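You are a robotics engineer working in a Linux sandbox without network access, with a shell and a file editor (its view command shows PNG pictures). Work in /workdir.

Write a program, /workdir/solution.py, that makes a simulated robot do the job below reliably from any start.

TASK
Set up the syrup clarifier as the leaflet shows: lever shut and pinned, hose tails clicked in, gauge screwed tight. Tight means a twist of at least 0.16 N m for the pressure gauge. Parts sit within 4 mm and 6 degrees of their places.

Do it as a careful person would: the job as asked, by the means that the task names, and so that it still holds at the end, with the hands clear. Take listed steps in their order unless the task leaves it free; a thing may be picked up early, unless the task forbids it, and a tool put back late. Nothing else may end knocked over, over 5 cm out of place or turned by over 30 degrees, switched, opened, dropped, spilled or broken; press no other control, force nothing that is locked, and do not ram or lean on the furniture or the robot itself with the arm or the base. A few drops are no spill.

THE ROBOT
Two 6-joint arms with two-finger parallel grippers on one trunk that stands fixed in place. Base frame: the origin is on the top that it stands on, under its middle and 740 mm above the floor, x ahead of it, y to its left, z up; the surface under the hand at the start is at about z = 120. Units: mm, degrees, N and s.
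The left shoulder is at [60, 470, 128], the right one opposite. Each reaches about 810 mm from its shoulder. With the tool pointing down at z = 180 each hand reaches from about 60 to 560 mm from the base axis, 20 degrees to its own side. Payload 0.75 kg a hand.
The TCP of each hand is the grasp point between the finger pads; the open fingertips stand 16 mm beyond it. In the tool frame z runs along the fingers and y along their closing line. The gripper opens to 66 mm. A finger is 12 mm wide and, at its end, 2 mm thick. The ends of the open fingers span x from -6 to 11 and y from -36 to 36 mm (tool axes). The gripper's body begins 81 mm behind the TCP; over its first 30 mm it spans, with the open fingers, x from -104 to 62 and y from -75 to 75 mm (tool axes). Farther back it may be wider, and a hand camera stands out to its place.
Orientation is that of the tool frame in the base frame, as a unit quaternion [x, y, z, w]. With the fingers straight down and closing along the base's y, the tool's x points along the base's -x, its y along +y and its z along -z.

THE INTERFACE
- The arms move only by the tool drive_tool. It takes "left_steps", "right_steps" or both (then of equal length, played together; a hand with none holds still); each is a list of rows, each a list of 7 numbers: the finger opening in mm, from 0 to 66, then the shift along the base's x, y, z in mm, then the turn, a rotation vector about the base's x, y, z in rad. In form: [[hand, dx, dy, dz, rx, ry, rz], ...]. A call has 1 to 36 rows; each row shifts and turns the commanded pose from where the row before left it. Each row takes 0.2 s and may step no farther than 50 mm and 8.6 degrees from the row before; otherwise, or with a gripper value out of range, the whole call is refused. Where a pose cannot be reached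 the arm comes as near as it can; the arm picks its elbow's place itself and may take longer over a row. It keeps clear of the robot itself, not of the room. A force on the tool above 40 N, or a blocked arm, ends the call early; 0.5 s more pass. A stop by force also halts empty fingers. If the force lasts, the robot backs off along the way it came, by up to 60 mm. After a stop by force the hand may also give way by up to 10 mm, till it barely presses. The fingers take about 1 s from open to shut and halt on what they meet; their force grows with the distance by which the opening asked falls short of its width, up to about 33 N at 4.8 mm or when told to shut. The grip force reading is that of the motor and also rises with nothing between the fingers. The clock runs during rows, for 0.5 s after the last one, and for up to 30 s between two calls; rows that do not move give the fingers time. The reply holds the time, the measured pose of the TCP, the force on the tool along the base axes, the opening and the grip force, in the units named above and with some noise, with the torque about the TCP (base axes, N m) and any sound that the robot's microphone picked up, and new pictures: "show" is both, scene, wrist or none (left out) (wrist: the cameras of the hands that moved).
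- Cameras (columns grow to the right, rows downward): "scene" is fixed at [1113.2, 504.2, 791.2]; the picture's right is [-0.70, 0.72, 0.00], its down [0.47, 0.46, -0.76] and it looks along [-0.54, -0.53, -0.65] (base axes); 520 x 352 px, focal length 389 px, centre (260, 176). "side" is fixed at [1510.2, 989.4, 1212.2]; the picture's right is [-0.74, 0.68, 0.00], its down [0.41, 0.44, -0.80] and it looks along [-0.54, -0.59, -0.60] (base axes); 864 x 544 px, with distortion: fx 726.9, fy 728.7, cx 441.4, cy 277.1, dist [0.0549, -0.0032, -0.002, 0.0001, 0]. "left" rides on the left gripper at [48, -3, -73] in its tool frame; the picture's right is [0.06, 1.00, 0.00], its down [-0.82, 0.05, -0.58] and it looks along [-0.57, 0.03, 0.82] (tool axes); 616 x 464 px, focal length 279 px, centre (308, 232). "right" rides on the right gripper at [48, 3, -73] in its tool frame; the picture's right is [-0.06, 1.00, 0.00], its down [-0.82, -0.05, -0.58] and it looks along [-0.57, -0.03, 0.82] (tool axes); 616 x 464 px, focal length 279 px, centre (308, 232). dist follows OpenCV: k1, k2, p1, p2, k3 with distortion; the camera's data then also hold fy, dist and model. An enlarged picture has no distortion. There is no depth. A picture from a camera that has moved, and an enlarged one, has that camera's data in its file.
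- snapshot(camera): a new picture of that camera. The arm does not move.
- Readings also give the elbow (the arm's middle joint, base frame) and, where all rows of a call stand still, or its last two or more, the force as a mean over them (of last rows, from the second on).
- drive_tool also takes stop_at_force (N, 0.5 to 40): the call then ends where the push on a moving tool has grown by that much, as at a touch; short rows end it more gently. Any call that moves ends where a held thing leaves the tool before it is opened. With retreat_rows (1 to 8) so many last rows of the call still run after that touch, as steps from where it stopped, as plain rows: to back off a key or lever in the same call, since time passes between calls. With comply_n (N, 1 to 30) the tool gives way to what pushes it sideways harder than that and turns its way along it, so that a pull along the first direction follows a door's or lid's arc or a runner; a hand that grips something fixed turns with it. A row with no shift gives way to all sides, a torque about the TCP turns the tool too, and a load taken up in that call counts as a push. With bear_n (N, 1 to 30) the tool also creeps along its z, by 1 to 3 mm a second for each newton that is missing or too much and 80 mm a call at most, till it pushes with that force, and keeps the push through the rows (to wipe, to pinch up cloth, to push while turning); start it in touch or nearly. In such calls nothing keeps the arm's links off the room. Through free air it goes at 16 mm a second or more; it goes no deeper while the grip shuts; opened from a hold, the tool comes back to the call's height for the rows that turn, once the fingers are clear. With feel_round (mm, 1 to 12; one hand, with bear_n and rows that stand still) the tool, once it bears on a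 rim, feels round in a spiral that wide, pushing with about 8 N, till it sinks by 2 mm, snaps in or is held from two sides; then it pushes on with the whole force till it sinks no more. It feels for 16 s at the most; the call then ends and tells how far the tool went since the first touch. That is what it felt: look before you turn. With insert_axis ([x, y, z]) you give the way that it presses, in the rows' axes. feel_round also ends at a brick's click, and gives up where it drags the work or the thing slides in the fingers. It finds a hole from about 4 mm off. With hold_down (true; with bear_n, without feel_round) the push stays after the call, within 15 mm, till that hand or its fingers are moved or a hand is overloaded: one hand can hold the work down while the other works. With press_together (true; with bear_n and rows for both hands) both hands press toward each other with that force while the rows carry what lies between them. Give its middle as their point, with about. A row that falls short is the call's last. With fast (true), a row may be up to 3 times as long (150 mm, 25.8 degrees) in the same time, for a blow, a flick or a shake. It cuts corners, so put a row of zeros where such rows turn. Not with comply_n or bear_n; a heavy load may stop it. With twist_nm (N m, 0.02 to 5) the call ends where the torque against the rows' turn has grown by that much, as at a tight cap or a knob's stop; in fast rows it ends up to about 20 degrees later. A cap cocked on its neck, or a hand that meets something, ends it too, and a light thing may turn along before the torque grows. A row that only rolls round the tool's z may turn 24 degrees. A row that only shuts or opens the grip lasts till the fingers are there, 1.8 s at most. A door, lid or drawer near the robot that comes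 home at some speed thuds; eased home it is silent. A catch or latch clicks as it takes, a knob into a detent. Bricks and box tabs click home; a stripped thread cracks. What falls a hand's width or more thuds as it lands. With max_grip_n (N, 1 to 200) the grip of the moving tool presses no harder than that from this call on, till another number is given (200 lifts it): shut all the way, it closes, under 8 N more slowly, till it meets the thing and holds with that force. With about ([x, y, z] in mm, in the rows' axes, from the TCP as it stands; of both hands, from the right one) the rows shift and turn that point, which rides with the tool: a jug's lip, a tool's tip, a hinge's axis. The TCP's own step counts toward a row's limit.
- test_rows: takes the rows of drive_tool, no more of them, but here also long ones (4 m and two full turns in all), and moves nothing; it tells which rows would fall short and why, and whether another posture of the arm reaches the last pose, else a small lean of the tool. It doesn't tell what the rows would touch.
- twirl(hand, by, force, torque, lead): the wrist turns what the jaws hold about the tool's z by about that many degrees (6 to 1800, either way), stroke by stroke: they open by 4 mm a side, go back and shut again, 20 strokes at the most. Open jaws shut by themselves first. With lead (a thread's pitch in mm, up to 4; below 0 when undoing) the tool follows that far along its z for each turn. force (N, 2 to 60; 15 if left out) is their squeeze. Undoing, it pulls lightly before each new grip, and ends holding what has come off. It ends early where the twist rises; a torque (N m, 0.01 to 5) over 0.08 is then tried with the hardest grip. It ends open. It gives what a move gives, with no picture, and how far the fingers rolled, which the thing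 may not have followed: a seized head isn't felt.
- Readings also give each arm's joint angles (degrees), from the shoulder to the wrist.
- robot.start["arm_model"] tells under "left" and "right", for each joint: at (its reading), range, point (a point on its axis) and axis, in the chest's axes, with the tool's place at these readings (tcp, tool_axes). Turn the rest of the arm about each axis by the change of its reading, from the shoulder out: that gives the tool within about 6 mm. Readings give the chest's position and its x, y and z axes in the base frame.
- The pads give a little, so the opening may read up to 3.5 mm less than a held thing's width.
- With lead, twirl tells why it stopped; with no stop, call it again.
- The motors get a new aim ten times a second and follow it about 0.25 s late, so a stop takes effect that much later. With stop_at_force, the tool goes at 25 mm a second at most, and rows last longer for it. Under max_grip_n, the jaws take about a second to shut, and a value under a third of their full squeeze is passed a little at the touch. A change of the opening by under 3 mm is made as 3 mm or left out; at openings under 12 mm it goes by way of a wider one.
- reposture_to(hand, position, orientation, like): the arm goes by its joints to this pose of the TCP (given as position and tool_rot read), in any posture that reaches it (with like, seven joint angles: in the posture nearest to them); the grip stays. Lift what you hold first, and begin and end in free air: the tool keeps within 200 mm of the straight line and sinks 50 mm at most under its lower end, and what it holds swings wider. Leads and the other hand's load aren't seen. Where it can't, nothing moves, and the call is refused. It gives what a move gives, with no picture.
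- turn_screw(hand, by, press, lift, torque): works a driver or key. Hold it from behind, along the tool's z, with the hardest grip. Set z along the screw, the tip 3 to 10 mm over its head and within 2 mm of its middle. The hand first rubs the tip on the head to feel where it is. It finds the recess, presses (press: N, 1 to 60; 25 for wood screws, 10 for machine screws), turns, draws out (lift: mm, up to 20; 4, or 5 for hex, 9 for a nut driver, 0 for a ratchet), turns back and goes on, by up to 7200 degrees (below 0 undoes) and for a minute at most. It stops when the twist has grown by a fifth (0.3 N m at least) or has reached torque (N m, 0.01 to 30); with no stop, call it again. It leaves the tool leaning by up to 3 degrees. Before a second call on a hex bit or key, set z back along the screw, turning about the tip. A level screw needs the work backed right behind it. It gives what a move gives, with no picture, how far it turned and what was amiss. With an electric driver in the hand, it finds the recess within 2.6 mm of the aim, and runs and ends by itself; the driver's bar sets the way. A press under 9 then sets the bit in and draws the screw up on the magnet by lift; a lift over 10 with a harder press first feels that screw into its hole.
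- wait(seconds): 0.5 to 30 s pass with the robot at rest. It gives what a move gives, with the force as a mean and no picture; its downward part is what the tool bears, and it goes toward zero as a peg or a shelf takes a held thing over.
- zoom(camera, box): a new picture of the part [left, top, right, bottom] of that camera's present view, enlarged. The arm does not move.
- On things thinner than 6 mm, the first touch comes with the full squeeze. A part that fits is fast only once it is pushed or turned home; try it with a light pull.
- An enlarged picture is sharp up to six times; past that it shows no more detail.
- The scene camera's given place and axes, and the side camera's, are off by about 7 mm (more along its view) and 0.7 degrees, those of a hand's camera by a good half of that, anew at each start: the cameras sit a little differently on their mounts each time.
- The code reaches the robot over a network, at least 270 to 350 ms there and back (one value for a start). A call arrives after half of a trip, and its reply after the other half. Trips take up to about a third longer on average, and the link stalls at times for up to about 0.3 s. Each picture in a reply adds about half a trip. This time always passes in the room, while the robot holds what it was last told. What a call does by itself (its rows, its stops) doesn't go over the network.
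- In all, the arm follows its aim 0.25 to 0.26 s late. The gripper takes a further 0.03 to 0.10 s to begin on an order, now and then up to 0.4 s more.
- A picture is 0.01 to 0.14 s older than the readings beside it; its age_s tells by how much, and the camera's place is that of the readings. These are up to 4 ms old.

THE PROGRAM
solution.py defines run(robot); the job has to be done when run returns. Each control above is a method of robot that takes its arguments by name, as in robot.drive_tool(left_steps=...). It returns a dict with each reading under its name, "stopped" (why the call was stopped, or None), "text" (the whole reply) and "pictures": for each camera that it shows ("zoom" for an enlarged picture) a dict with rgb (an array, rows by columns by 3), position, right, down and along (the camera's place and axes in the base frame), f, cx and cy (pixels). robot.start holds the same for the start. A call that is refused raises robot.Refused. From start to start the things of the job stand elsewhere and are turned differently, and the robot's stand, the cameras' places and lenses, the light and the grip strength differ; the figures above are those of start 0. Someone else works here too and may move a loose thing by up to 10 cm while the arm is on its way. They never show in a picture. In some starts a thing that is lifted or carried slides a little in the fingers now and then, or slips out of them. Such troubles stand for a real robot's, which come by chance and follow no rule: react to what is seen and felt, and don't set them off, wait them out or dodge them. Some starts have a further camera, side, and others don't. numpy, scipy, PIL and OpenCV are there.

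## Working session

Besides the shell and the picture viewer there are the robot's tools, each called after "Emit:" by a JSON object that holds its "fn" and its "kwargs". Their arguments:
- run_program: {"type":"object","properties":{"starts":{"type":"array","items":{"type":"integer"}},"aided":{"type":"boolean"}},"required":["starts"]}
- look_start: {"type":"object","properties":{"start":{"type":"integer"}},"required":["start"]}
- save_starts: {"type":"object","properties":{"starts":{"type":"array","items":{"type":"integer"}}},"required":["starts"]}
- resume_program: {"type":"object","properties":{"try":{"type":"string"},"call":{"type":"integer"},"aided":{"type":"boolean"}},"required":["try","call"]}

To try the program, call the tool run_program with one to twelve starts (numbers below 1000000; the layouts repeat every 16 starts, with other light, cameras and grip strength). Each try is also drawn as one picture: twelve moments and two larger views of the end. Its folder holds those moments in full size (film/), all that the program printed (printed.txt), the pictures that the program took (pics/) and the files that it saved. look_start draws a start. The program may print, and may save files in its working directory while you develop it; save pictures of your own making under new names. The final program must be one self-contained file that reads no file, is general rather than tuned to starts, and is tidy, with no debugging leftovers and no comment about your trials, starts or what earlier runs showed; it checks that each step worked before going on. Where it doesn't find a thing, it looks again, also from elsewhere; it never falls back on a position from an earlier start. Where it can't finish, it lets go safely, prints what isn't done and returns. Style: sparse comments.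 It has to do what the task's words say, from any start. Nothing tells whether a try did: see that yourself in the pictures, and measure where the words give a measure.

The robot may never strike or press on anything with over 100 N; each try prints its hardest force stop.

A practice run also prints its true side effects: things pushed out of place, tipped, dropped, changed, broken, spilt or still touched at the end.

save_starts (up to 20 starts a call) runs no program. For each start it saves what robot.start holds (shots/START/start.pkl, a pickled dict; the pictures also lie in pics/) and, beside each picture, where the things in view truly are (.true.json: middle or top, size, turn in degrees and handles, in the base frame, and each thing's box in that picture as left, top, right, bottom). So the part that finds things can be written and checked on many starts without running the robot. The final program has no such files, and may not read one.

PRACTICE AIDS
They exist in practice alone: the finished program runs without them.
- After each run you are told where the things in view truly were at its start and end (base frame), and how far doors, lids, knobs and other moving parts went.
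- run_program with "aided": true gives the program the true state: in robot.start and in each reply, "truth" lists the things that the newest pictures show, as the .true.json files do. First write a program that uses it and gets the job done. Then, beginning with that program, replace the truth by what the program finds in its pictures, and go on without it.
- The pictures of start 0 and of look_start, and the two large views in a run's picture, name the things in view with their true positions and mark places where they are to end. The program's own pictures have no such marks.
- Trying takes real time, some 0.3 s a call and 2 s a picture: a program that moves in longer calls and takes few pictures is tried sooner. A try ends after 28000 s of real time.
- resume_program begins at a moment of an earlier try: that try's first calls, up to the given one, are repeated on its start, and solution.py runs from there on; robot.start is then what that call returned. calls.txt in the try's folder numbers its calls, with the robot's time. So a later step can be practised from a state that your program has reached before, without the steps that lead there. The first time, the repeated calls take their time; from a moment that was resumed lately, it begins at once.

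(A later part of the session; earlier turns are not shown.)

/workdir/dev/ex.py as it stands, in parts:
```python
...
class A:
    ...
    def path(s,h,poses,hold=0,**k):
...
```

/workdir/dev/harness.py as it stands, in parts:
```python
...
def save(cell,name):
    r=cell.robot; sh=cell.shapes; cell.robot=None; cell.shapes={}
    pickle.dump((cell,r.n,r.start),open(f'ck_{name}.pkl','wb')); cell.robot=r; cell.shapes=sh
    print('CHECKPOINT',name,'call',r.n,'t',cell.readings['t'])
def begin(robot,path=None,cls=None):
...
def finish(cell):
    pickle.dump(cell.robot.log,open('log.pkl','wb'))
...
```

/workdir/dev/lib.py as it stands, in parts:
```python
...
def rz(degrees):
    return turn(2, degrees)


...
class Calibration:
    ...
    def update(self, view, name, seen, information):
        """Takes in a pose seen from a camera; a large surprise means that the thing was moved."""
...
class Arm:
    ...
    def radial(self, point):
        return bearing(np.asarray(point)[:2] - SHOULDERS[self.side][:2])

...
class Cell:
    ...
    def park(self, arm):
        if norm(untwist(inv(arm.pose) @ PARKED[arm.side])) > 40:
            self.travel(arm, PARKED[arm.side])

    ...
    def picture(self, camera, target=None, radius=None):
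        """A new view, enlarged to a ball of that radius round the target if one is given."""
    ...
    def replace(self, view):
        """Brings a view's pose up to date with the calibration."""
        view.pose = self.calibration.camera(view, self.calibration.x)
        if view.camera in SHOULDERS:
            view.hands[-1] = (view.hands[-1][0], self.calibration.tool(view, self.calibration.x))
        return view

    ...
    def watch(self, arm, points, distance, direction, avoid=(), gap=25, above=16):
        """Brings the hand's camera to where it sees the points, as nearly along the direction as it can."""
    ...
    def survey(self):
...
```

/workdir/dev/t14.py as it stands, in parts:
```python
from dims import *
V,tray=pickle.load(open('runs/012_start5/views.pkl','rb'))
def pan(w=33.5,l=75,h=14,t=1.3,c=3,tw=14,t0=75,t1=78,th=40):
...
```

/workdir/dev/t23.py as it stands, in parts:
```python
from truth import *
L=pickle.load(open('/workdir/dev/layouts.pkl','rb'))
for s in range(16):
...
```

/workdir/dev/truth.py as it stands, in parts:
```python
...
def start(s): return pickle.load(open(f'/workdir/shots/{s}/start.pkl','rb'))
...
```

Emit:
{"fn": "resume_program", "kwargs": {"try": "024_start9", "call": 297, "aided": true}}

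```text
start 9: the program ran to its end; ended at 1014 s after 235 calls; force stops 0; side effects: none; picture: runs/025_start9/film.png
truly, at the start (base frame, mm): syrup clarifier middle [534.0, -22.0, 71.0], turned -3.0 degrees; filter pad middle [535.0, -172.0, 80.0], turned 90.0 degrees; hollow frame middle [536.0, -339.0, 80.0], turned 90.0 degrees; filter pad middle [535.0, -205.0, 80.0], turned 90.0 degrees; ribbed plate middle [536.0, -373.0, 80.0], turned 90.0 degrees; filter pad middle [535.0, -239.0, 80.0], turned 90.0 degrees; hollow frame middle [536.0, -306.0, 80.0], turned 90.0 degrees; filter pad middle [536.0, -272.0, 80.0], turned 90.0 degrees; end plate middle [537.0, -406.0, 80.0], turned 90.0 degrees; drip pan middle [500.0, 199.0, 31.0], turned -123.0 degrees; lock pin middle [646.0, 310.0, 21.0], turned -103.0 degrees; hose tail middle [568.0, 343.0, 53.0], turned 90.0 degrees; hose tail middle [518.0, 343.0, 53.0], turned 90.0 degrees; pressure gauge middle [458.0, 343.0, 65.0], turned 90.0 degrees; lamp battery middle [320.0, -720.0, 141.0], turned 94.0 degrees; lamp battery middle [320.0, -800.0, 141.0], turned 97.0 degrees
truly, at the end (base frame, mm): syrup clarifier middle [474.0, 13.0, 71.0], turned 104.0 degrees; filter pad middle [535.0, -172.0, 80.0], turned 90.0 degrees; hollow frame middle [536.0, -339.0, 80.0], turned 90.0 degrees; filter pad middle [535.0, -205.0, 80.0], turned 90.0 degrees; ribbed plate middle [536.0, -373.0, 80.0], turned 90.0 degrees; filter pad middle [535.0, -239.0, 80.0], turned 90.0 degrees; hollow frame middle [536.0, -306.0, 80.0], turned 90.0 degrees; filter pad middle [536.0, -272.0, 80.0], turned 90.0 degrees; end plate middle [537.0, -406.0, 80.0], turned 90.0 degrees; drip pan middle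 [452.0, 241.0, 31.0], turned -143.0 degrees; lock pin middle [646.0, 310.0, 21.0], turned -103.0 degrees; hose tail middle [520.0, -17.0, 155.0], turned 163.0 degrees; hose tail middle [423.0, -42.0, 154.0], turned 121.0 degrees; pressure gauge middle [484.0, -80.0, 163.0], turned 113.0 degrees; cam lever middle [464.0, 89.0, 103.0], turned to 119.6 degrees (shut 0.0, open 120.0); clarifier leaflet middle [244.0, -69.0, 133.0], turned 87.0 degrees
truly, parts that move: cam lever turns from 0 (shut) to 120 (open) degrees: 119.6 at the start, 119.6 to 119.6 on the way, 119.6 at the end
 -0.39] [ 7.   5.1 -0.5] [-0.12  0.14  0.05] 38.4 []
  R 30 [ 0.44  0.43  4.12 -0.1   0.19 -0.12] [ 8.6  7.  -0.1] [-0.18  0.2   0.1 ] 38.4 []
  R 40 [ 0.72  0.27  4.17 -0.07  0.16 -0.07] [ 8.   8.  -1.2] [-0.08  0.19  0.05] 38.4 []
  R 50 [ 0.79  0.14  4.19 -0.06  0.2  -0.11] [ 7.6  6.8 -1.8] [0.02 0.12 0.03] 38.4 []
  R 60 [ 1.16 -0.08  3.73 -0.1   0.16 -0.24] [ 2.8  2.3 -7. ] [ 0.07 -0.04  0.08] 38.4 []
  R 70 [ 1.67 -0.49  3.6  -0.24  0.27 -0.4 ] [-2.  -3.7 -6.2] [-0.02  0.01  0.07] 38.2 []
  R 80 [ 1.84 -0.89  3.79 -0.22  0.45 -0.31] [-2.6 -4.7 -5.8] [ 0.02 -0.06  0.09] 38.2 []
  R 90 [ 1.64 -1.19  3.87 -0.19  0.55 -0.25] [-4.8 -5.8 -4.9] [-0.02  0.03  0.04] 38.2 []
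yaw -84.83 [([486.0, -79.0, 163.0], -86.0, 0)]
stroke 10 180 25 0 90
   travel right False [ 0.29 -2.39  3.18]
 width 19.0 [-0.01  0.15  0.07]
  R 10 [ 0.08  1.68  0.44 -0.28  0.14 -0.37] [7.5 5.9 1.2] [-0.23  0.2   0.09] 19.0 []
  R 20 [ 0.46  1.5   0.41 -0.28  0.22 -0.59] [7.3 5.4 0.9] [-0.07  0.18  0.1 ] 19.0 []
  R 30 [ 1.05  1.04  0.41 -0.23  0.23 -0.31] [5.3 5.2 0.4] [-0.13  0.21  0.1 ] 19.0 []
  R 40 [ 1.18  0.75  0.42 -0.18  0.19 -0.17] [6.6 5.  1.2] [-0.12  0.2   0.03] 19.0 []
  R 50 [ 1.21  0.4   0.24 -0.21  0.25 -0.4 ] [5.3 5.  0.4] [-0.03  0.14  0.12] 19.0 []
  R 60 [ 1.36  0.03  0.22 -0.19  0.23 -0.29] [ 0.2  0.6 -1.3] [0.   0.03 0.07] 19.0 []
  R 70 [ 1.21 -0.33  0.39 -0.05  0.64 -0.01] [-5.6 -5.3 -0.4] [ 0.26 -0.09  0.08] 19.0 []
  R 80 [ 1.1  -0.67  0.61 -0.    0.58 -0.06] [-6.7 -7.1  0. ] [ 0.28 -0.17  0.08] 19.0 []
  R 90 [ 1.03 -1.03  0.67 -0.04  0.08  0.02] [-4.3 -5.8 -0.4] [0.19 0.04 0.07] 19.0 []
yaw -174.83 [([486.0, -79.0, 163.0], -174.0, 0)]
stroke 11 270 25 0 90
   travel right False [ 1.38 -3.3   4.58]
 width 38.9 [-0.12  0.07  0.02]
  R 10 [ 0.11  1.22  2.72 -0.47  0.14 -0.49] [8.9 7.5 0.8] [-0.1   0.05  0.1 ] 38.9 []
  R 20 [ 0.43  1.    2.61 -0.39  0.07 -0.29] [8.7 6.4 0.2] [-0.03  0.04  0.11] 38.9 []
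  R 30 [ 0.92  0.88  2.33 -0.28 -0.11 -0.25] [9.9 8.1 1.1] [-0.15  0.2   0.1 ] 38.9 []
  R 40 [ 1.13  0.58  2.3  -0.28  0.14 -0.14] [9.2 8.1 0. ] [-0.01  0.05  0.04] 38.9 []
  R 50 [ 1.29  0.23  2.4  -0.24  0.1  -0.28] [9.7 7.3 0.6] [0.04 0.2  0.14] 38.9 []
  R 60 [ 3.38  0.12  1.47 -0.33  0.69 -0.74] [-2.4 -4.1 -3. ] [ 0.32 -0.01  0.23] 38.9 []
  R 70 [ 3.27 -0.7   1.74 -0.14  1.01 -1.07] [-5.  -7.   0.5] [0.29 0.07 0.29] 38.8 []
  R 80 [ 2.46 -0.75  2.97 -0.08  0.43 -4.66] [-1.7 -5.1  0.5] [0.3  0.08 0.93] 38.6 []
yaw 109.44 [([484.0, -80.0, 163.0], 113.0, 0)]
```

```bash
cd /workdir; cut -c1-170 runs/025_start9/printed.txt | head -150
```

```text
left can turn 25
L 10 [-0.17 -0.35  2.16 -0.91 -0.03 -1.17] [-4.   2.9  6.8] [ 0.09 -0.18  0.07] []
L 20 [ -0.25  -0.5    2.13  -0.88  -0.04 -11.1 ] [-2.9  1.7  6. ] [-0.2  -0.15  0.09] []
[([488.0, -77.0, 166.0], 94.0, 0)]
[([488.0, -77.0, 166.0], 94.0, 0)]
   travel right False [-0.98 -0.76  1.21]
   travel left False [-0.45 -0.18  1.38]
stroke 0 0 25 0 90
   travel right False [-1.58 -1.37  1.23]
observe press right False 0.74 [-0.   -0.78  0.2  -0.07  0.08  0.16]
 width 19.0 [ 0.36 -0.13 -0.09]
  R 10 [ 1.02  0.01  1.27 -0.21  0.29 -0.17] [5.7 3.7 2.8] [0.14 0.14 0.08] 19.0 []
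  R 20 [ 1.1   0.09  1.36 -0.31  0.27 -0.51] [4.6 2.9 3.1] [-0.08  0.08  0.09] 19.0 []
  R 30 [ 1.08  0.1   1.43 -0.3   0.42 -0.56] [4.  3.8 1.9] [-0.08  0.06  0.07] 19.0 []
  R 40 [ 1.19  0.2   1.55 -0.28  0.48 -0.41] [4.7 2.6 1.5] [0.08 0.04 0.02] 19.0 []
  R 50 [ 1.37  0.36  1.54 -0.1   0.41 -0.01] [3.9 4.  3.1] [-0.23  0.34  0.03] 19.0 []
  R 60 [1.56 0.34 1.5  0.01 0.5  0.14] [-5.6 -4.9 -2. ] [ 0.31 -0.07  0.03] 19.0 []
  R 70 [ 1.64  0.32  1.58  0.06  0.4  -0.09] [-5.9 -6.1 -0.7] [0.27 0.05 0.08] 19.0 []
  R 80 [1.82 0.36 1.65 0.17 0.43 0.3 ] [-6.7 -6.6 -0.3] [0.18 0.09 0.04] 19.0 []
  R 90 [1.85 0.29 1.62 0.13 0.24 0.01] [-4.5 -5.3 -0.1] [0.14 0.19 0.06] 19.0 []
yaw 3.74 [([488.0, -77.0, 166.0], 4.0, 0)]
stroke 1 90 25 0 90
   travel right False [-0.96 -1.97  1.6 ]
 width 38.8 [ 0.17 -0.05  0.03]
  R 10 [-0.99 -0.05  0.52 -0.24 -0.11 -0.56] [7.2 5.4 2.4] [-0.23  0.15  0.09] 38.8 []
  R 20 [-0.84  0.06  0.6  -0.17 -0.31 -0.6 ] [7.5 6.2 3.1] [-0.19  0.2   0.07] 38.8 []
  R 30 [-0.59  0.01  0.77 -0.17 -0.05 -0.61] [5.4 3.6 2.7] [0.   0.02 0.08] 38.8 []
  R 40 [-0.44  0.06  0.88 -0.23  0.02 -0.64] [3.5 3.7 1.5] [ 0.07 -0.02  0.09] 38.8 []
  R 50 [-0.33  0.08  0.91  0.07  0.13 -0.27] [6.5 5.  2.9] [-0.12  0.16  0.02] 38.8 []
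  R 60 [-0.08  0.19  0.94 -0.15  0.01 -0.66] [-2.7 -3.4 -4. ] [ 0.03 -0.07  0.07] 38.8 []
  R 70 [-0.01  0.18  1.01 -0.19  0.01 -0.46] [-3.3 -3.4 -0.2] [-0.06  0.04  0.09] 38.8 []
  R 80 [-0.01  0.21  1.06 -0.2   0.14 -0.4 ] [-3.  -3.5 -2.7] [ 0.03 -0.25  0.07] 38.8 []
  R 90 [-0.02  0.18  1.15 -0.38  0.08 -0.65] [-4.  -4.3 -1.7] [ 0.05 -0.25  0.07] 38.8 []
yaw -85.52 [([488.0, -77.0, 165.0], -86.0, 0)]
stroke 2 180 25 0 90
   travel right False [-1.11 -1.98  3.52]
 width 19.0 [-0.1  -0.01  0.02]
  R 10 [-0.86  0.15  0.8   0.02  0.2  -0.2 ] [7.5 5.2 2.1] [0.18 0.09 0.09] 19.0 []
  R 20 [-0.64  0.35  0.85  0.13 -0.16 -0.08] [ 6.7  4.6 -0.5] [0.18 0.03 0.07] 19.0 []
  R 30 [-0.15  0.2   1.   -0.02 -0.09 -0.25] [7.  6.4 2.6] [-0.13  0.34  0.07] 19.0 []
  R 40 [ 0.    0.18  1.    0.03 -0.25 -0.26] [6.7 6.1 3.1] [-0.19  0.28  0.07] 19.0 []
  R 50 [-0.2   0.14  1.03 -0.19 -0.07 -0.24] [6.6 6.3 0.8] [-0.02  0.17  0.03] 19.0 []
  R 60 [ 0.29  0.2   0.87 -0.04 -0.06  0.07] [-1.  -1.6 -7.1] [ 0.32 -0.17  0.03] 19.0 []
  R 70 [0.28 0.09 0.99 0.13 0.01 0.21] [-4.9 -4.9 -1.6] [0.13 0.06 0.09] 19.0 []
  R 80 [ 0.31  0.05  1.15  0.04 -0.1   0.3 ] [-2.4 -4.6 -3.5] [ 0.28 -0.21  0.06] 19.0 []
  R 90 [ 0.33 -0.02  1.11 -0.19 -0.14 -0.05] [-3.1 -4.  -3.8] [ 0.19 -0.01  0.09] 19.0 []
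yaw -175.39 [([488.0, -78.0, 165.0], -175.0, 0)]
stroke 3 270 25 0 90
   travel right False [-0.95 -2.58  0.02]
 width 38.8 [-0.01 -0.14  0.01]
  R 10 [-0.33  0.21  1.19 -0.13 -0.12 -0.2 ] [6.6 4.8 1.8] [0.16 0.06 0.09] 38.8 []
  R 20 [-0.14  0.27  1.26 -0.02 -0.3  -0.08] [7.1 6.1 3.1] [-0.2   0.13  0.12] 38.8 []
  R 30 [-0.08  0.25  1.39 -0.19  0.18 -0.26] [6.7 5.3 1.9] [-0.15  0.14  0.07] 38.8 []
  R 40 [-0.07  0.23  1.45 -0.1   0.33 -0.17] [5.9 4.9 2. ] [0.01 0.07 0.06] 38.8 []
  R 50 [ 0.15  0.17  1.51 -0.2   0.47 -0.56] [3.6 3.7 1.7] [-0.11 -0.12  0.08] 38.8 []
  R 60 [ 0.28  0.18  1.41 -0.    0.2  -0.04] [-2.7 -2.5 -5.4] [-0.05  0.05  0.07] 38.8 []
  R 70 [ 0.44  0.05  1.56 -0.06  0.08 -0.1 ] [-4.6 -4.9 -3.1] [ 0.06 -0.19  0.07] 38.8 []
  R 80 [0.4  0.06 1.61 0.07 0.5  0.19] [-5.8 -7.5 -2.1] [ 0.11 -0.27  0.1 ] 38.8 []
  R 90 [ 0.43 -0.    1.58 -0.26  0.19 -0.38] [-2.7 -4.4 -2.1] [-0.1   0.08  0.08] 38.8 []
yaw 95.06 [([488.0, -78.0, 165.0], 94.0, 0)]
stroke 4 0 25 0 90
   travel right False [-0.6  -2.2   3.74]
 width 19.0 [-0.13  0.05  0.  ]
  R 10 [-0.74  0.41  0.36 -0.4   0.22 -0.46] [7.6 4.9 2.3] [0.06 0.25 0.03] 19.0 []
  R 20 [-0.52  0.48  0.41 -0.27  0.21 -0.44] [6.4 3.  1.4] [0.1  0.16 0.09] 19.0 []
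  R 30 [-0.39  0.44  0.61 -0.51  0.33 -0.43] [6.9 3.8 2.5] [-0.22  0.23  0.07] 19.0 []
  R 40 [-0.35  0.41  0.65 -0.53  0.46 -0.41] [4.9 3.5 1.7] [0.06 0.02 0.05] 19.0 []
  R 50 [-0.03  0.31  0.8  -0.27  0.32  0.13] [ 5.4  4.5 -1.3] [0.07 0.25 0.03] 19.0 []
  R 60 [ 0.14  0.17  0.79 -0.11  0.24  0.21] [-2.4 -2.8 -5.9] [0.18 0.11 0.04] 19.0 []
  R 70 [0.12 0.07 0.91 0.03 0.31 0.1 ] [-4.  -4.4 -1.5] [0.14 0.12 0.07] 19.0 []
  R 80 [0.15 0.1  0.84 0.07 0.46 0.28] [-4.5 -5.1 -2.3] [ 0.26 -0.16  0.08] 19.0 []
  R 90 [0.18 0.02 0.82 0.07 0.19 0.11] [-3.1 -3.8 -2.3] [0.16 0.17 0.08] 19.0 []
yaw 4.93 [([488.0, -78.0, 165.0], 6.0, 0)]
stroke 5 90 25 0 90
   travel right False [-0.57 -2.89  3.83]
 width 39.3 [ 0.02 -0.25 -0.06]
  R 10 [ 0.05  0.34 -0.63  0.06 -0.04 -0.09] [7.1 5.1 1.5] [-0.24  0.21  0.09] 39.3 []
  R 20 [-0.12  0.41 -0.42 -0.19  0.14 -0.26] [5.7 4.8 3.1] [-0.05  0.08  0.09] 39.3 []
  R 30 [ 0.12  0.38 -0.37 -0.23  0.11 -0.35] [4.3 2.4 3. ] [0.   0.07 0.05] 39.3 []
  R 40 [ 0.14  0.34 -0.29  0.    0.31 -0.03] [3.5 2.8 2.8] [0.08 0.04 0.06] 39.3 []
  R 50 [ 0.49  0.17 -0.16  0.04  0.09  0.05] [4.  3.5 1.1] [-0.06  0.14  0.02] 39.3 []
  R 60 [ 0.57  0.1  -0.17 -0.1   0.01  0.05] [-3.  -3.2 -7.1] [ 0.16 -0.21  0.07] 39.3 []
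  R 70 [ 0.57  0.   -0.06 -0.11  0.15 -0.02] [-6.3 -6.2 -0.8] [ 0.02 -0.06  0.06] 39.3 []
  R 80 [ 0.65  0.   -0.15 -0.09  0.23  0.07] [-6.9 -8.  -2.6] [ 0.09 -0.18  0.08] 39.3 []
  R 90 [ 0.68 -0.11 -0.06 -0.07  0.19  0.13] [-4.9 -6.7 -1.5] [ 0.01 -0.11  0.1 ] 39.3 []
yaw -85.16 [([488.0, -78.0, 164.0], -85.0, 0)]
stroke 6 180 25 0 90
   travel right False [-0.84 -2.99  4.23]
 width 19.0 [-0.04 -0.07 -0.01]
  R 10 [ 0.66  0.32  0.28 -0.37  0.3  -0.51] [6.3 4.5 2. ] [-0.13  0.07  0.09] 19.0 []
  R 20 [ 0.82  0.38  0.37 -0.1   0.21 -0.2 ] [5.5 4.1 3.1] [-0.12  0.12  0.09] 19.0 []
  R 30 [ 0.94  0.33  0.47 -0.31  0.74 -0.05] [2.5 1.2 1.2] [0.08 0.   0.06] 19.0 []
  R 40 [ 1.27  0.2   0.38 -0.26  0.47 -0.16] [2.5 2.6 2.8] [-0.25  0.33  0.06] 19.0 []
  R 50 [ 1.3   0.12  0.43 -0.14  0.54  0.19] [2.9 2.3 2.8] [-0.05  0.28 -0.01] 19.0 []
  R 60 [1.19 0.16 0.65 0.16 0.59 0.44] [-4.3 -5.3 -6.1] [ 0.32 -0.1   0.08] 19.0 []
  R 70 [1.27 0.06 0.72 0.07 0.56 0.24] [-5.2 -6.3 -1.6] [0.21 0.04 0.06] 19.0 []
  R 80 [1.28 0.06 0.77 0.17 0.5  0.4 ] [-6.8 -7.5 -2.1] [0.19 0.03 0.09] 19.0 []
  R 90 [ 1.13 -0.08  0.69  0.04  0.55  0.25] [-7.1 -8.4 -1.1] [ 0.23 -0.01  0.06] 19.0 []
yaw -175.4 [([488.0, -78.0, 164.0], -175.0, 0)]
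stroke 7 270 25 0 90
   travel right False [ 0.39 -1.78  1.05]
 width 38.8 [-0.18  0.17  0.02]
  R 10 [ 1.56  0.48  1.19 -0.41  0.14 -0.4 ] [7.1 5.3 1.4] [-0.1   0.05  0.06] 38.8 []
  R 20 [ 1.8   0.43  1.22 -0.44  0.06 -0.69] [8.1 5.8 0.6] [-0.04  0.07  0.06] 38.8 []
  R 30 [ 2.    0.4   1.52 -0.38  0.24 -0.42] [6.6 5.7 1.8] [0.01 0.05 0.09] 38.8 []
  R 40 [ 2.1   0.37  1.54 -0.36  0.47 -0.38] [6.8 4.9 0.6] [0.08 0.01 0.02] 38.8 []
  R 50 [ 2.1   0.11  1.49 -0.31  0.63 -0.17] [6.3 5.2 1.1] [0.06 0.02 0.04] 38.8 []
  R 60 [ 2.25 -0.04  1.46 -0.42  0.45 -0.44] [-0.9 -0.4 -1. ] [-0.02  0.06  0.07] 38.8 []
  R 70 [ 2.36  0.01  1.43 -0.11  0.43  0.04] [-4.2 -3.7  0.2] [ 0.28 -0.04  0.04] 38.8 []
  R 80 [ 2.31 -0.09  1.4  -0.02  0.48  0.32] [-1.6 -4.1  0.3] [ 0.32 -0.18  0.09] 38.8 []
  R 90 [ 2.35 -0.07  1.59 -0.32  0.18 -0.14] [-2.3 -3.5 -0.2] [0.18 0.12 0.06] 38.8 []
yaw 94.85 [([488.0, -78.0, 164.0], 95.0, 0)]
stroke 8 0 25 0 90
   travel right False [-0.31 -2.28  1.85]
 width 19.0 [-0.18  0.02  0.05]
  R 10 [ 1.04  0.64  1.68 -0.02  0.13  0.35] [9.1 6.1 2. ] [-0.06  0.33  0.1 ] 19.0 []
  R 20 [ 1.28  0.61  1.69 -0.25  0.06 -0.05] [7.7 5.5 0.5] [-0.08  0.09  0.07] 19.0 []
  R 30 [ 1.26  0.34  1.86 -0.32  0.32 -0.08] [6.3 4.3 0.7] [ 0.11 -0.01  0.08] 19.0 []
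  R 40 [ 1.52  0.32  1.8  -0.3   0.14  0.08] [ 8.3  7.4 -0.1] [-0.13  0.23  0.08] 19.0 []
  R 50 [ 1.42  0.32  1.9  -0.31  0.58  0.09] [5.7 6.6 0.2] [0.11 0.01 0.03] 19.0 []
  R 60 [ 2.2  -0.01  1.69 -0.49  0.27 -0.16] [ 0.6 -1.3 -2.7] [ 0.18 -0.2   0.06] 19.0 []
  R 70 [ 2.2  -0.24  1.83 -0.06  0.39  0.52] [-4.1 -4.4 -0.8] [ 0.3  -0.13  0.12] 19.0 []
  R 80 [ 2.2  -0.48  1.87 -0.23  0.43  0.15] [-4.  -3.9  0.2] [ 0.25 -0.05  0.06] 19.0 []
  R 90 [ 2.14 -0.49  2.01 -0.22  0.29  0.1 ] [-3.6 -4.8 -1. ] [0.18 0.08 0.08] 19.0 []
yaw 4.86 [([487.0, -78.0, 164.0], 5.0, 0)]
stroke 9 90 25 0 90
   travel right False [ 0.29 -2.49  3.57]
 width 38.4 [-0.19  0.04  0.02]
  R 10 [-0.08  0.58  4.04 -0.27  0.04 -0.42] [8.6 5.9 0.9] [-0.06  0.2   0.09] 38.4 []
  R 20 [ 0.11  0.61  4.09 -0.3   0.24 -0.39] [ 7.   5.1 -0.5] [-0.12  0.14  0.05] 38.4 []
  R 30 [ 0.44  0.43  4.12 -0.1   0.19 -0.12] [ 8.6  7.  -0.1] [-0.18  0.2   0.1 ] 38.4 []
  R 40 [ 0.72  0.27  4.17 -0.07  0.16 -0.07] [ 8.   8.  -1.2] [-0.08  0.19  0.05] 38.4 []
  R 50 [ 0.79  0.14  4.19 -0.06  0.2  -0.11] [ 7.6  6.8 -1.8] [0.02 0.12 0.03] 38.4 []
  R 60 [ 1.16 -0.08  3.73 -0.1   0.16 -0.24] [ 2.8  2.3 -7. ] [ 0.07 -0.04  0.08] 38.4 []
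  R 70 [ 1.67 -0.49  3.6  -0.24  0.27 -0.4 ] [-2.  -3.7 -6.2] [-0.02  0.01  0.07] 38.2 []
  R 80 [ 1.84 -0.89  3.79 -0.22  0.45 -0.31] [-2.6 -4.7 -5.8] [ 0.02 -0.06  0.09] 38.2 []
  R 90 [ 1.64 -1.19  3.87 -0.19  0.55 -0.25] [-4.8 -5.8 -4.9] [-0.02  0.03  0.04] 38.2 []
yaw -84.83 [([486.0, -79.0, 163.0], -86.0, 0)]
stroke 10 180 25 0 90
   travel right False [ 0.29 -2.39  3.18]
 width 19.0 [-0.01  0.15  0.07]
  R 10 [ 0.08  1.68  0.44 -0.28  0.14 -0.37] [7.5 5.9 1.2] [-0.23  0.2   0.09] 19.0 []
  R 20 [ 0.46  1.5   0.41 -0.28  0.22 -0.59] [7.3 5.4 0.9] [-0.07  0.18  0.1 ] 19.0 []
  R 30 [ 1.05  1.04  0.41 -0.23  0.23 -0.31] [5.3 5.2 0.4] [-0.13  0.21  0.1 ] 19.0 []
  R 40 [ 1.18  0.75  0.42 -0.18  0.19 -0.17] [6.6 5.  1.2] [-0.12  0.2   0.03] 19.0 []
  R 50 [ 1.21  0.4   0.24 -0.21  0.25 -0.4 ] [5.3 5.  0.4] [-0.03  0.14  0.12] 19.0 []
  R 60 [ 1.36  0.03  0.22 -0.19  0.23 -0.29] [ 0.2  0.6 -1.3] [0.   0.03 0.07] 19.0 []
  R 70 [ 1.21 -0.33  0.39 -0.05  0.64 -0.01] [-5.6 -5.3 -0.4] [ 0.26 -0.09  0.08] 19.0 []
  R 80 [ 1.1  -0.67  0.61 -0.    0.58 -0.06] [-6.7 -7.1  0. ] [ 0.28 -0.17  0.08] 19.0 []
  R 90 [ 1.03 -1.03  0.67 -0.04  0.08  0.02] [-4.3 -5.8 -0.4] [0.19 0.04 0.07] 19.0 []
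```

```bash
cd /workdir
cat > solution.py <<'E'
import sys; sys.path.insert(0,'/workdir/dev')
from harness import *
def run(robot):
    c=begin(robot)
    try:
        tr={t['name']:t for t in robot.start['truth']}
        views=[]; old=c.picture
        def pic(*a,**k):
            v=old(*a,**k); views.append(v); return v
        c.picture=pic
        c.survey()
        del c.picture
        save(c,'survey')
        data=dict(survey=[c.replace(v) for v in views if v.camera!='right' and v.hands])
        data['scene']=c.picture('scene',np.array([540,270,20.]),220)
        tr.update(c.robot.truth)
        for name,key in (('pan','drip pan'),('pin','lock pin')):
            if key not in tr: print('no truth',key); continue
            p=np.array(tr[key]['centre'],float); data[name]=[]
            for aside in (-50,50):
                d=rz(c.left.radial(p)+aside)[:3,0]*0.6-(0,0,1)
                c.watch(c.left,[p],200,d,gap=40)
                data[name].append(c.picture('left',p,110 if name=='pan' else 60))
        c.park(c.left)
        data['truth']=tr
        for vs in (data['survey'],[data['scene']],data.get('pan',[]),data.get('pin',[])):
            for v in vs: v.image=None
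        pickle.dump(data,open('views.pkl','wb'))
    finally: finish(c)
E
```

```text
(no output)
```

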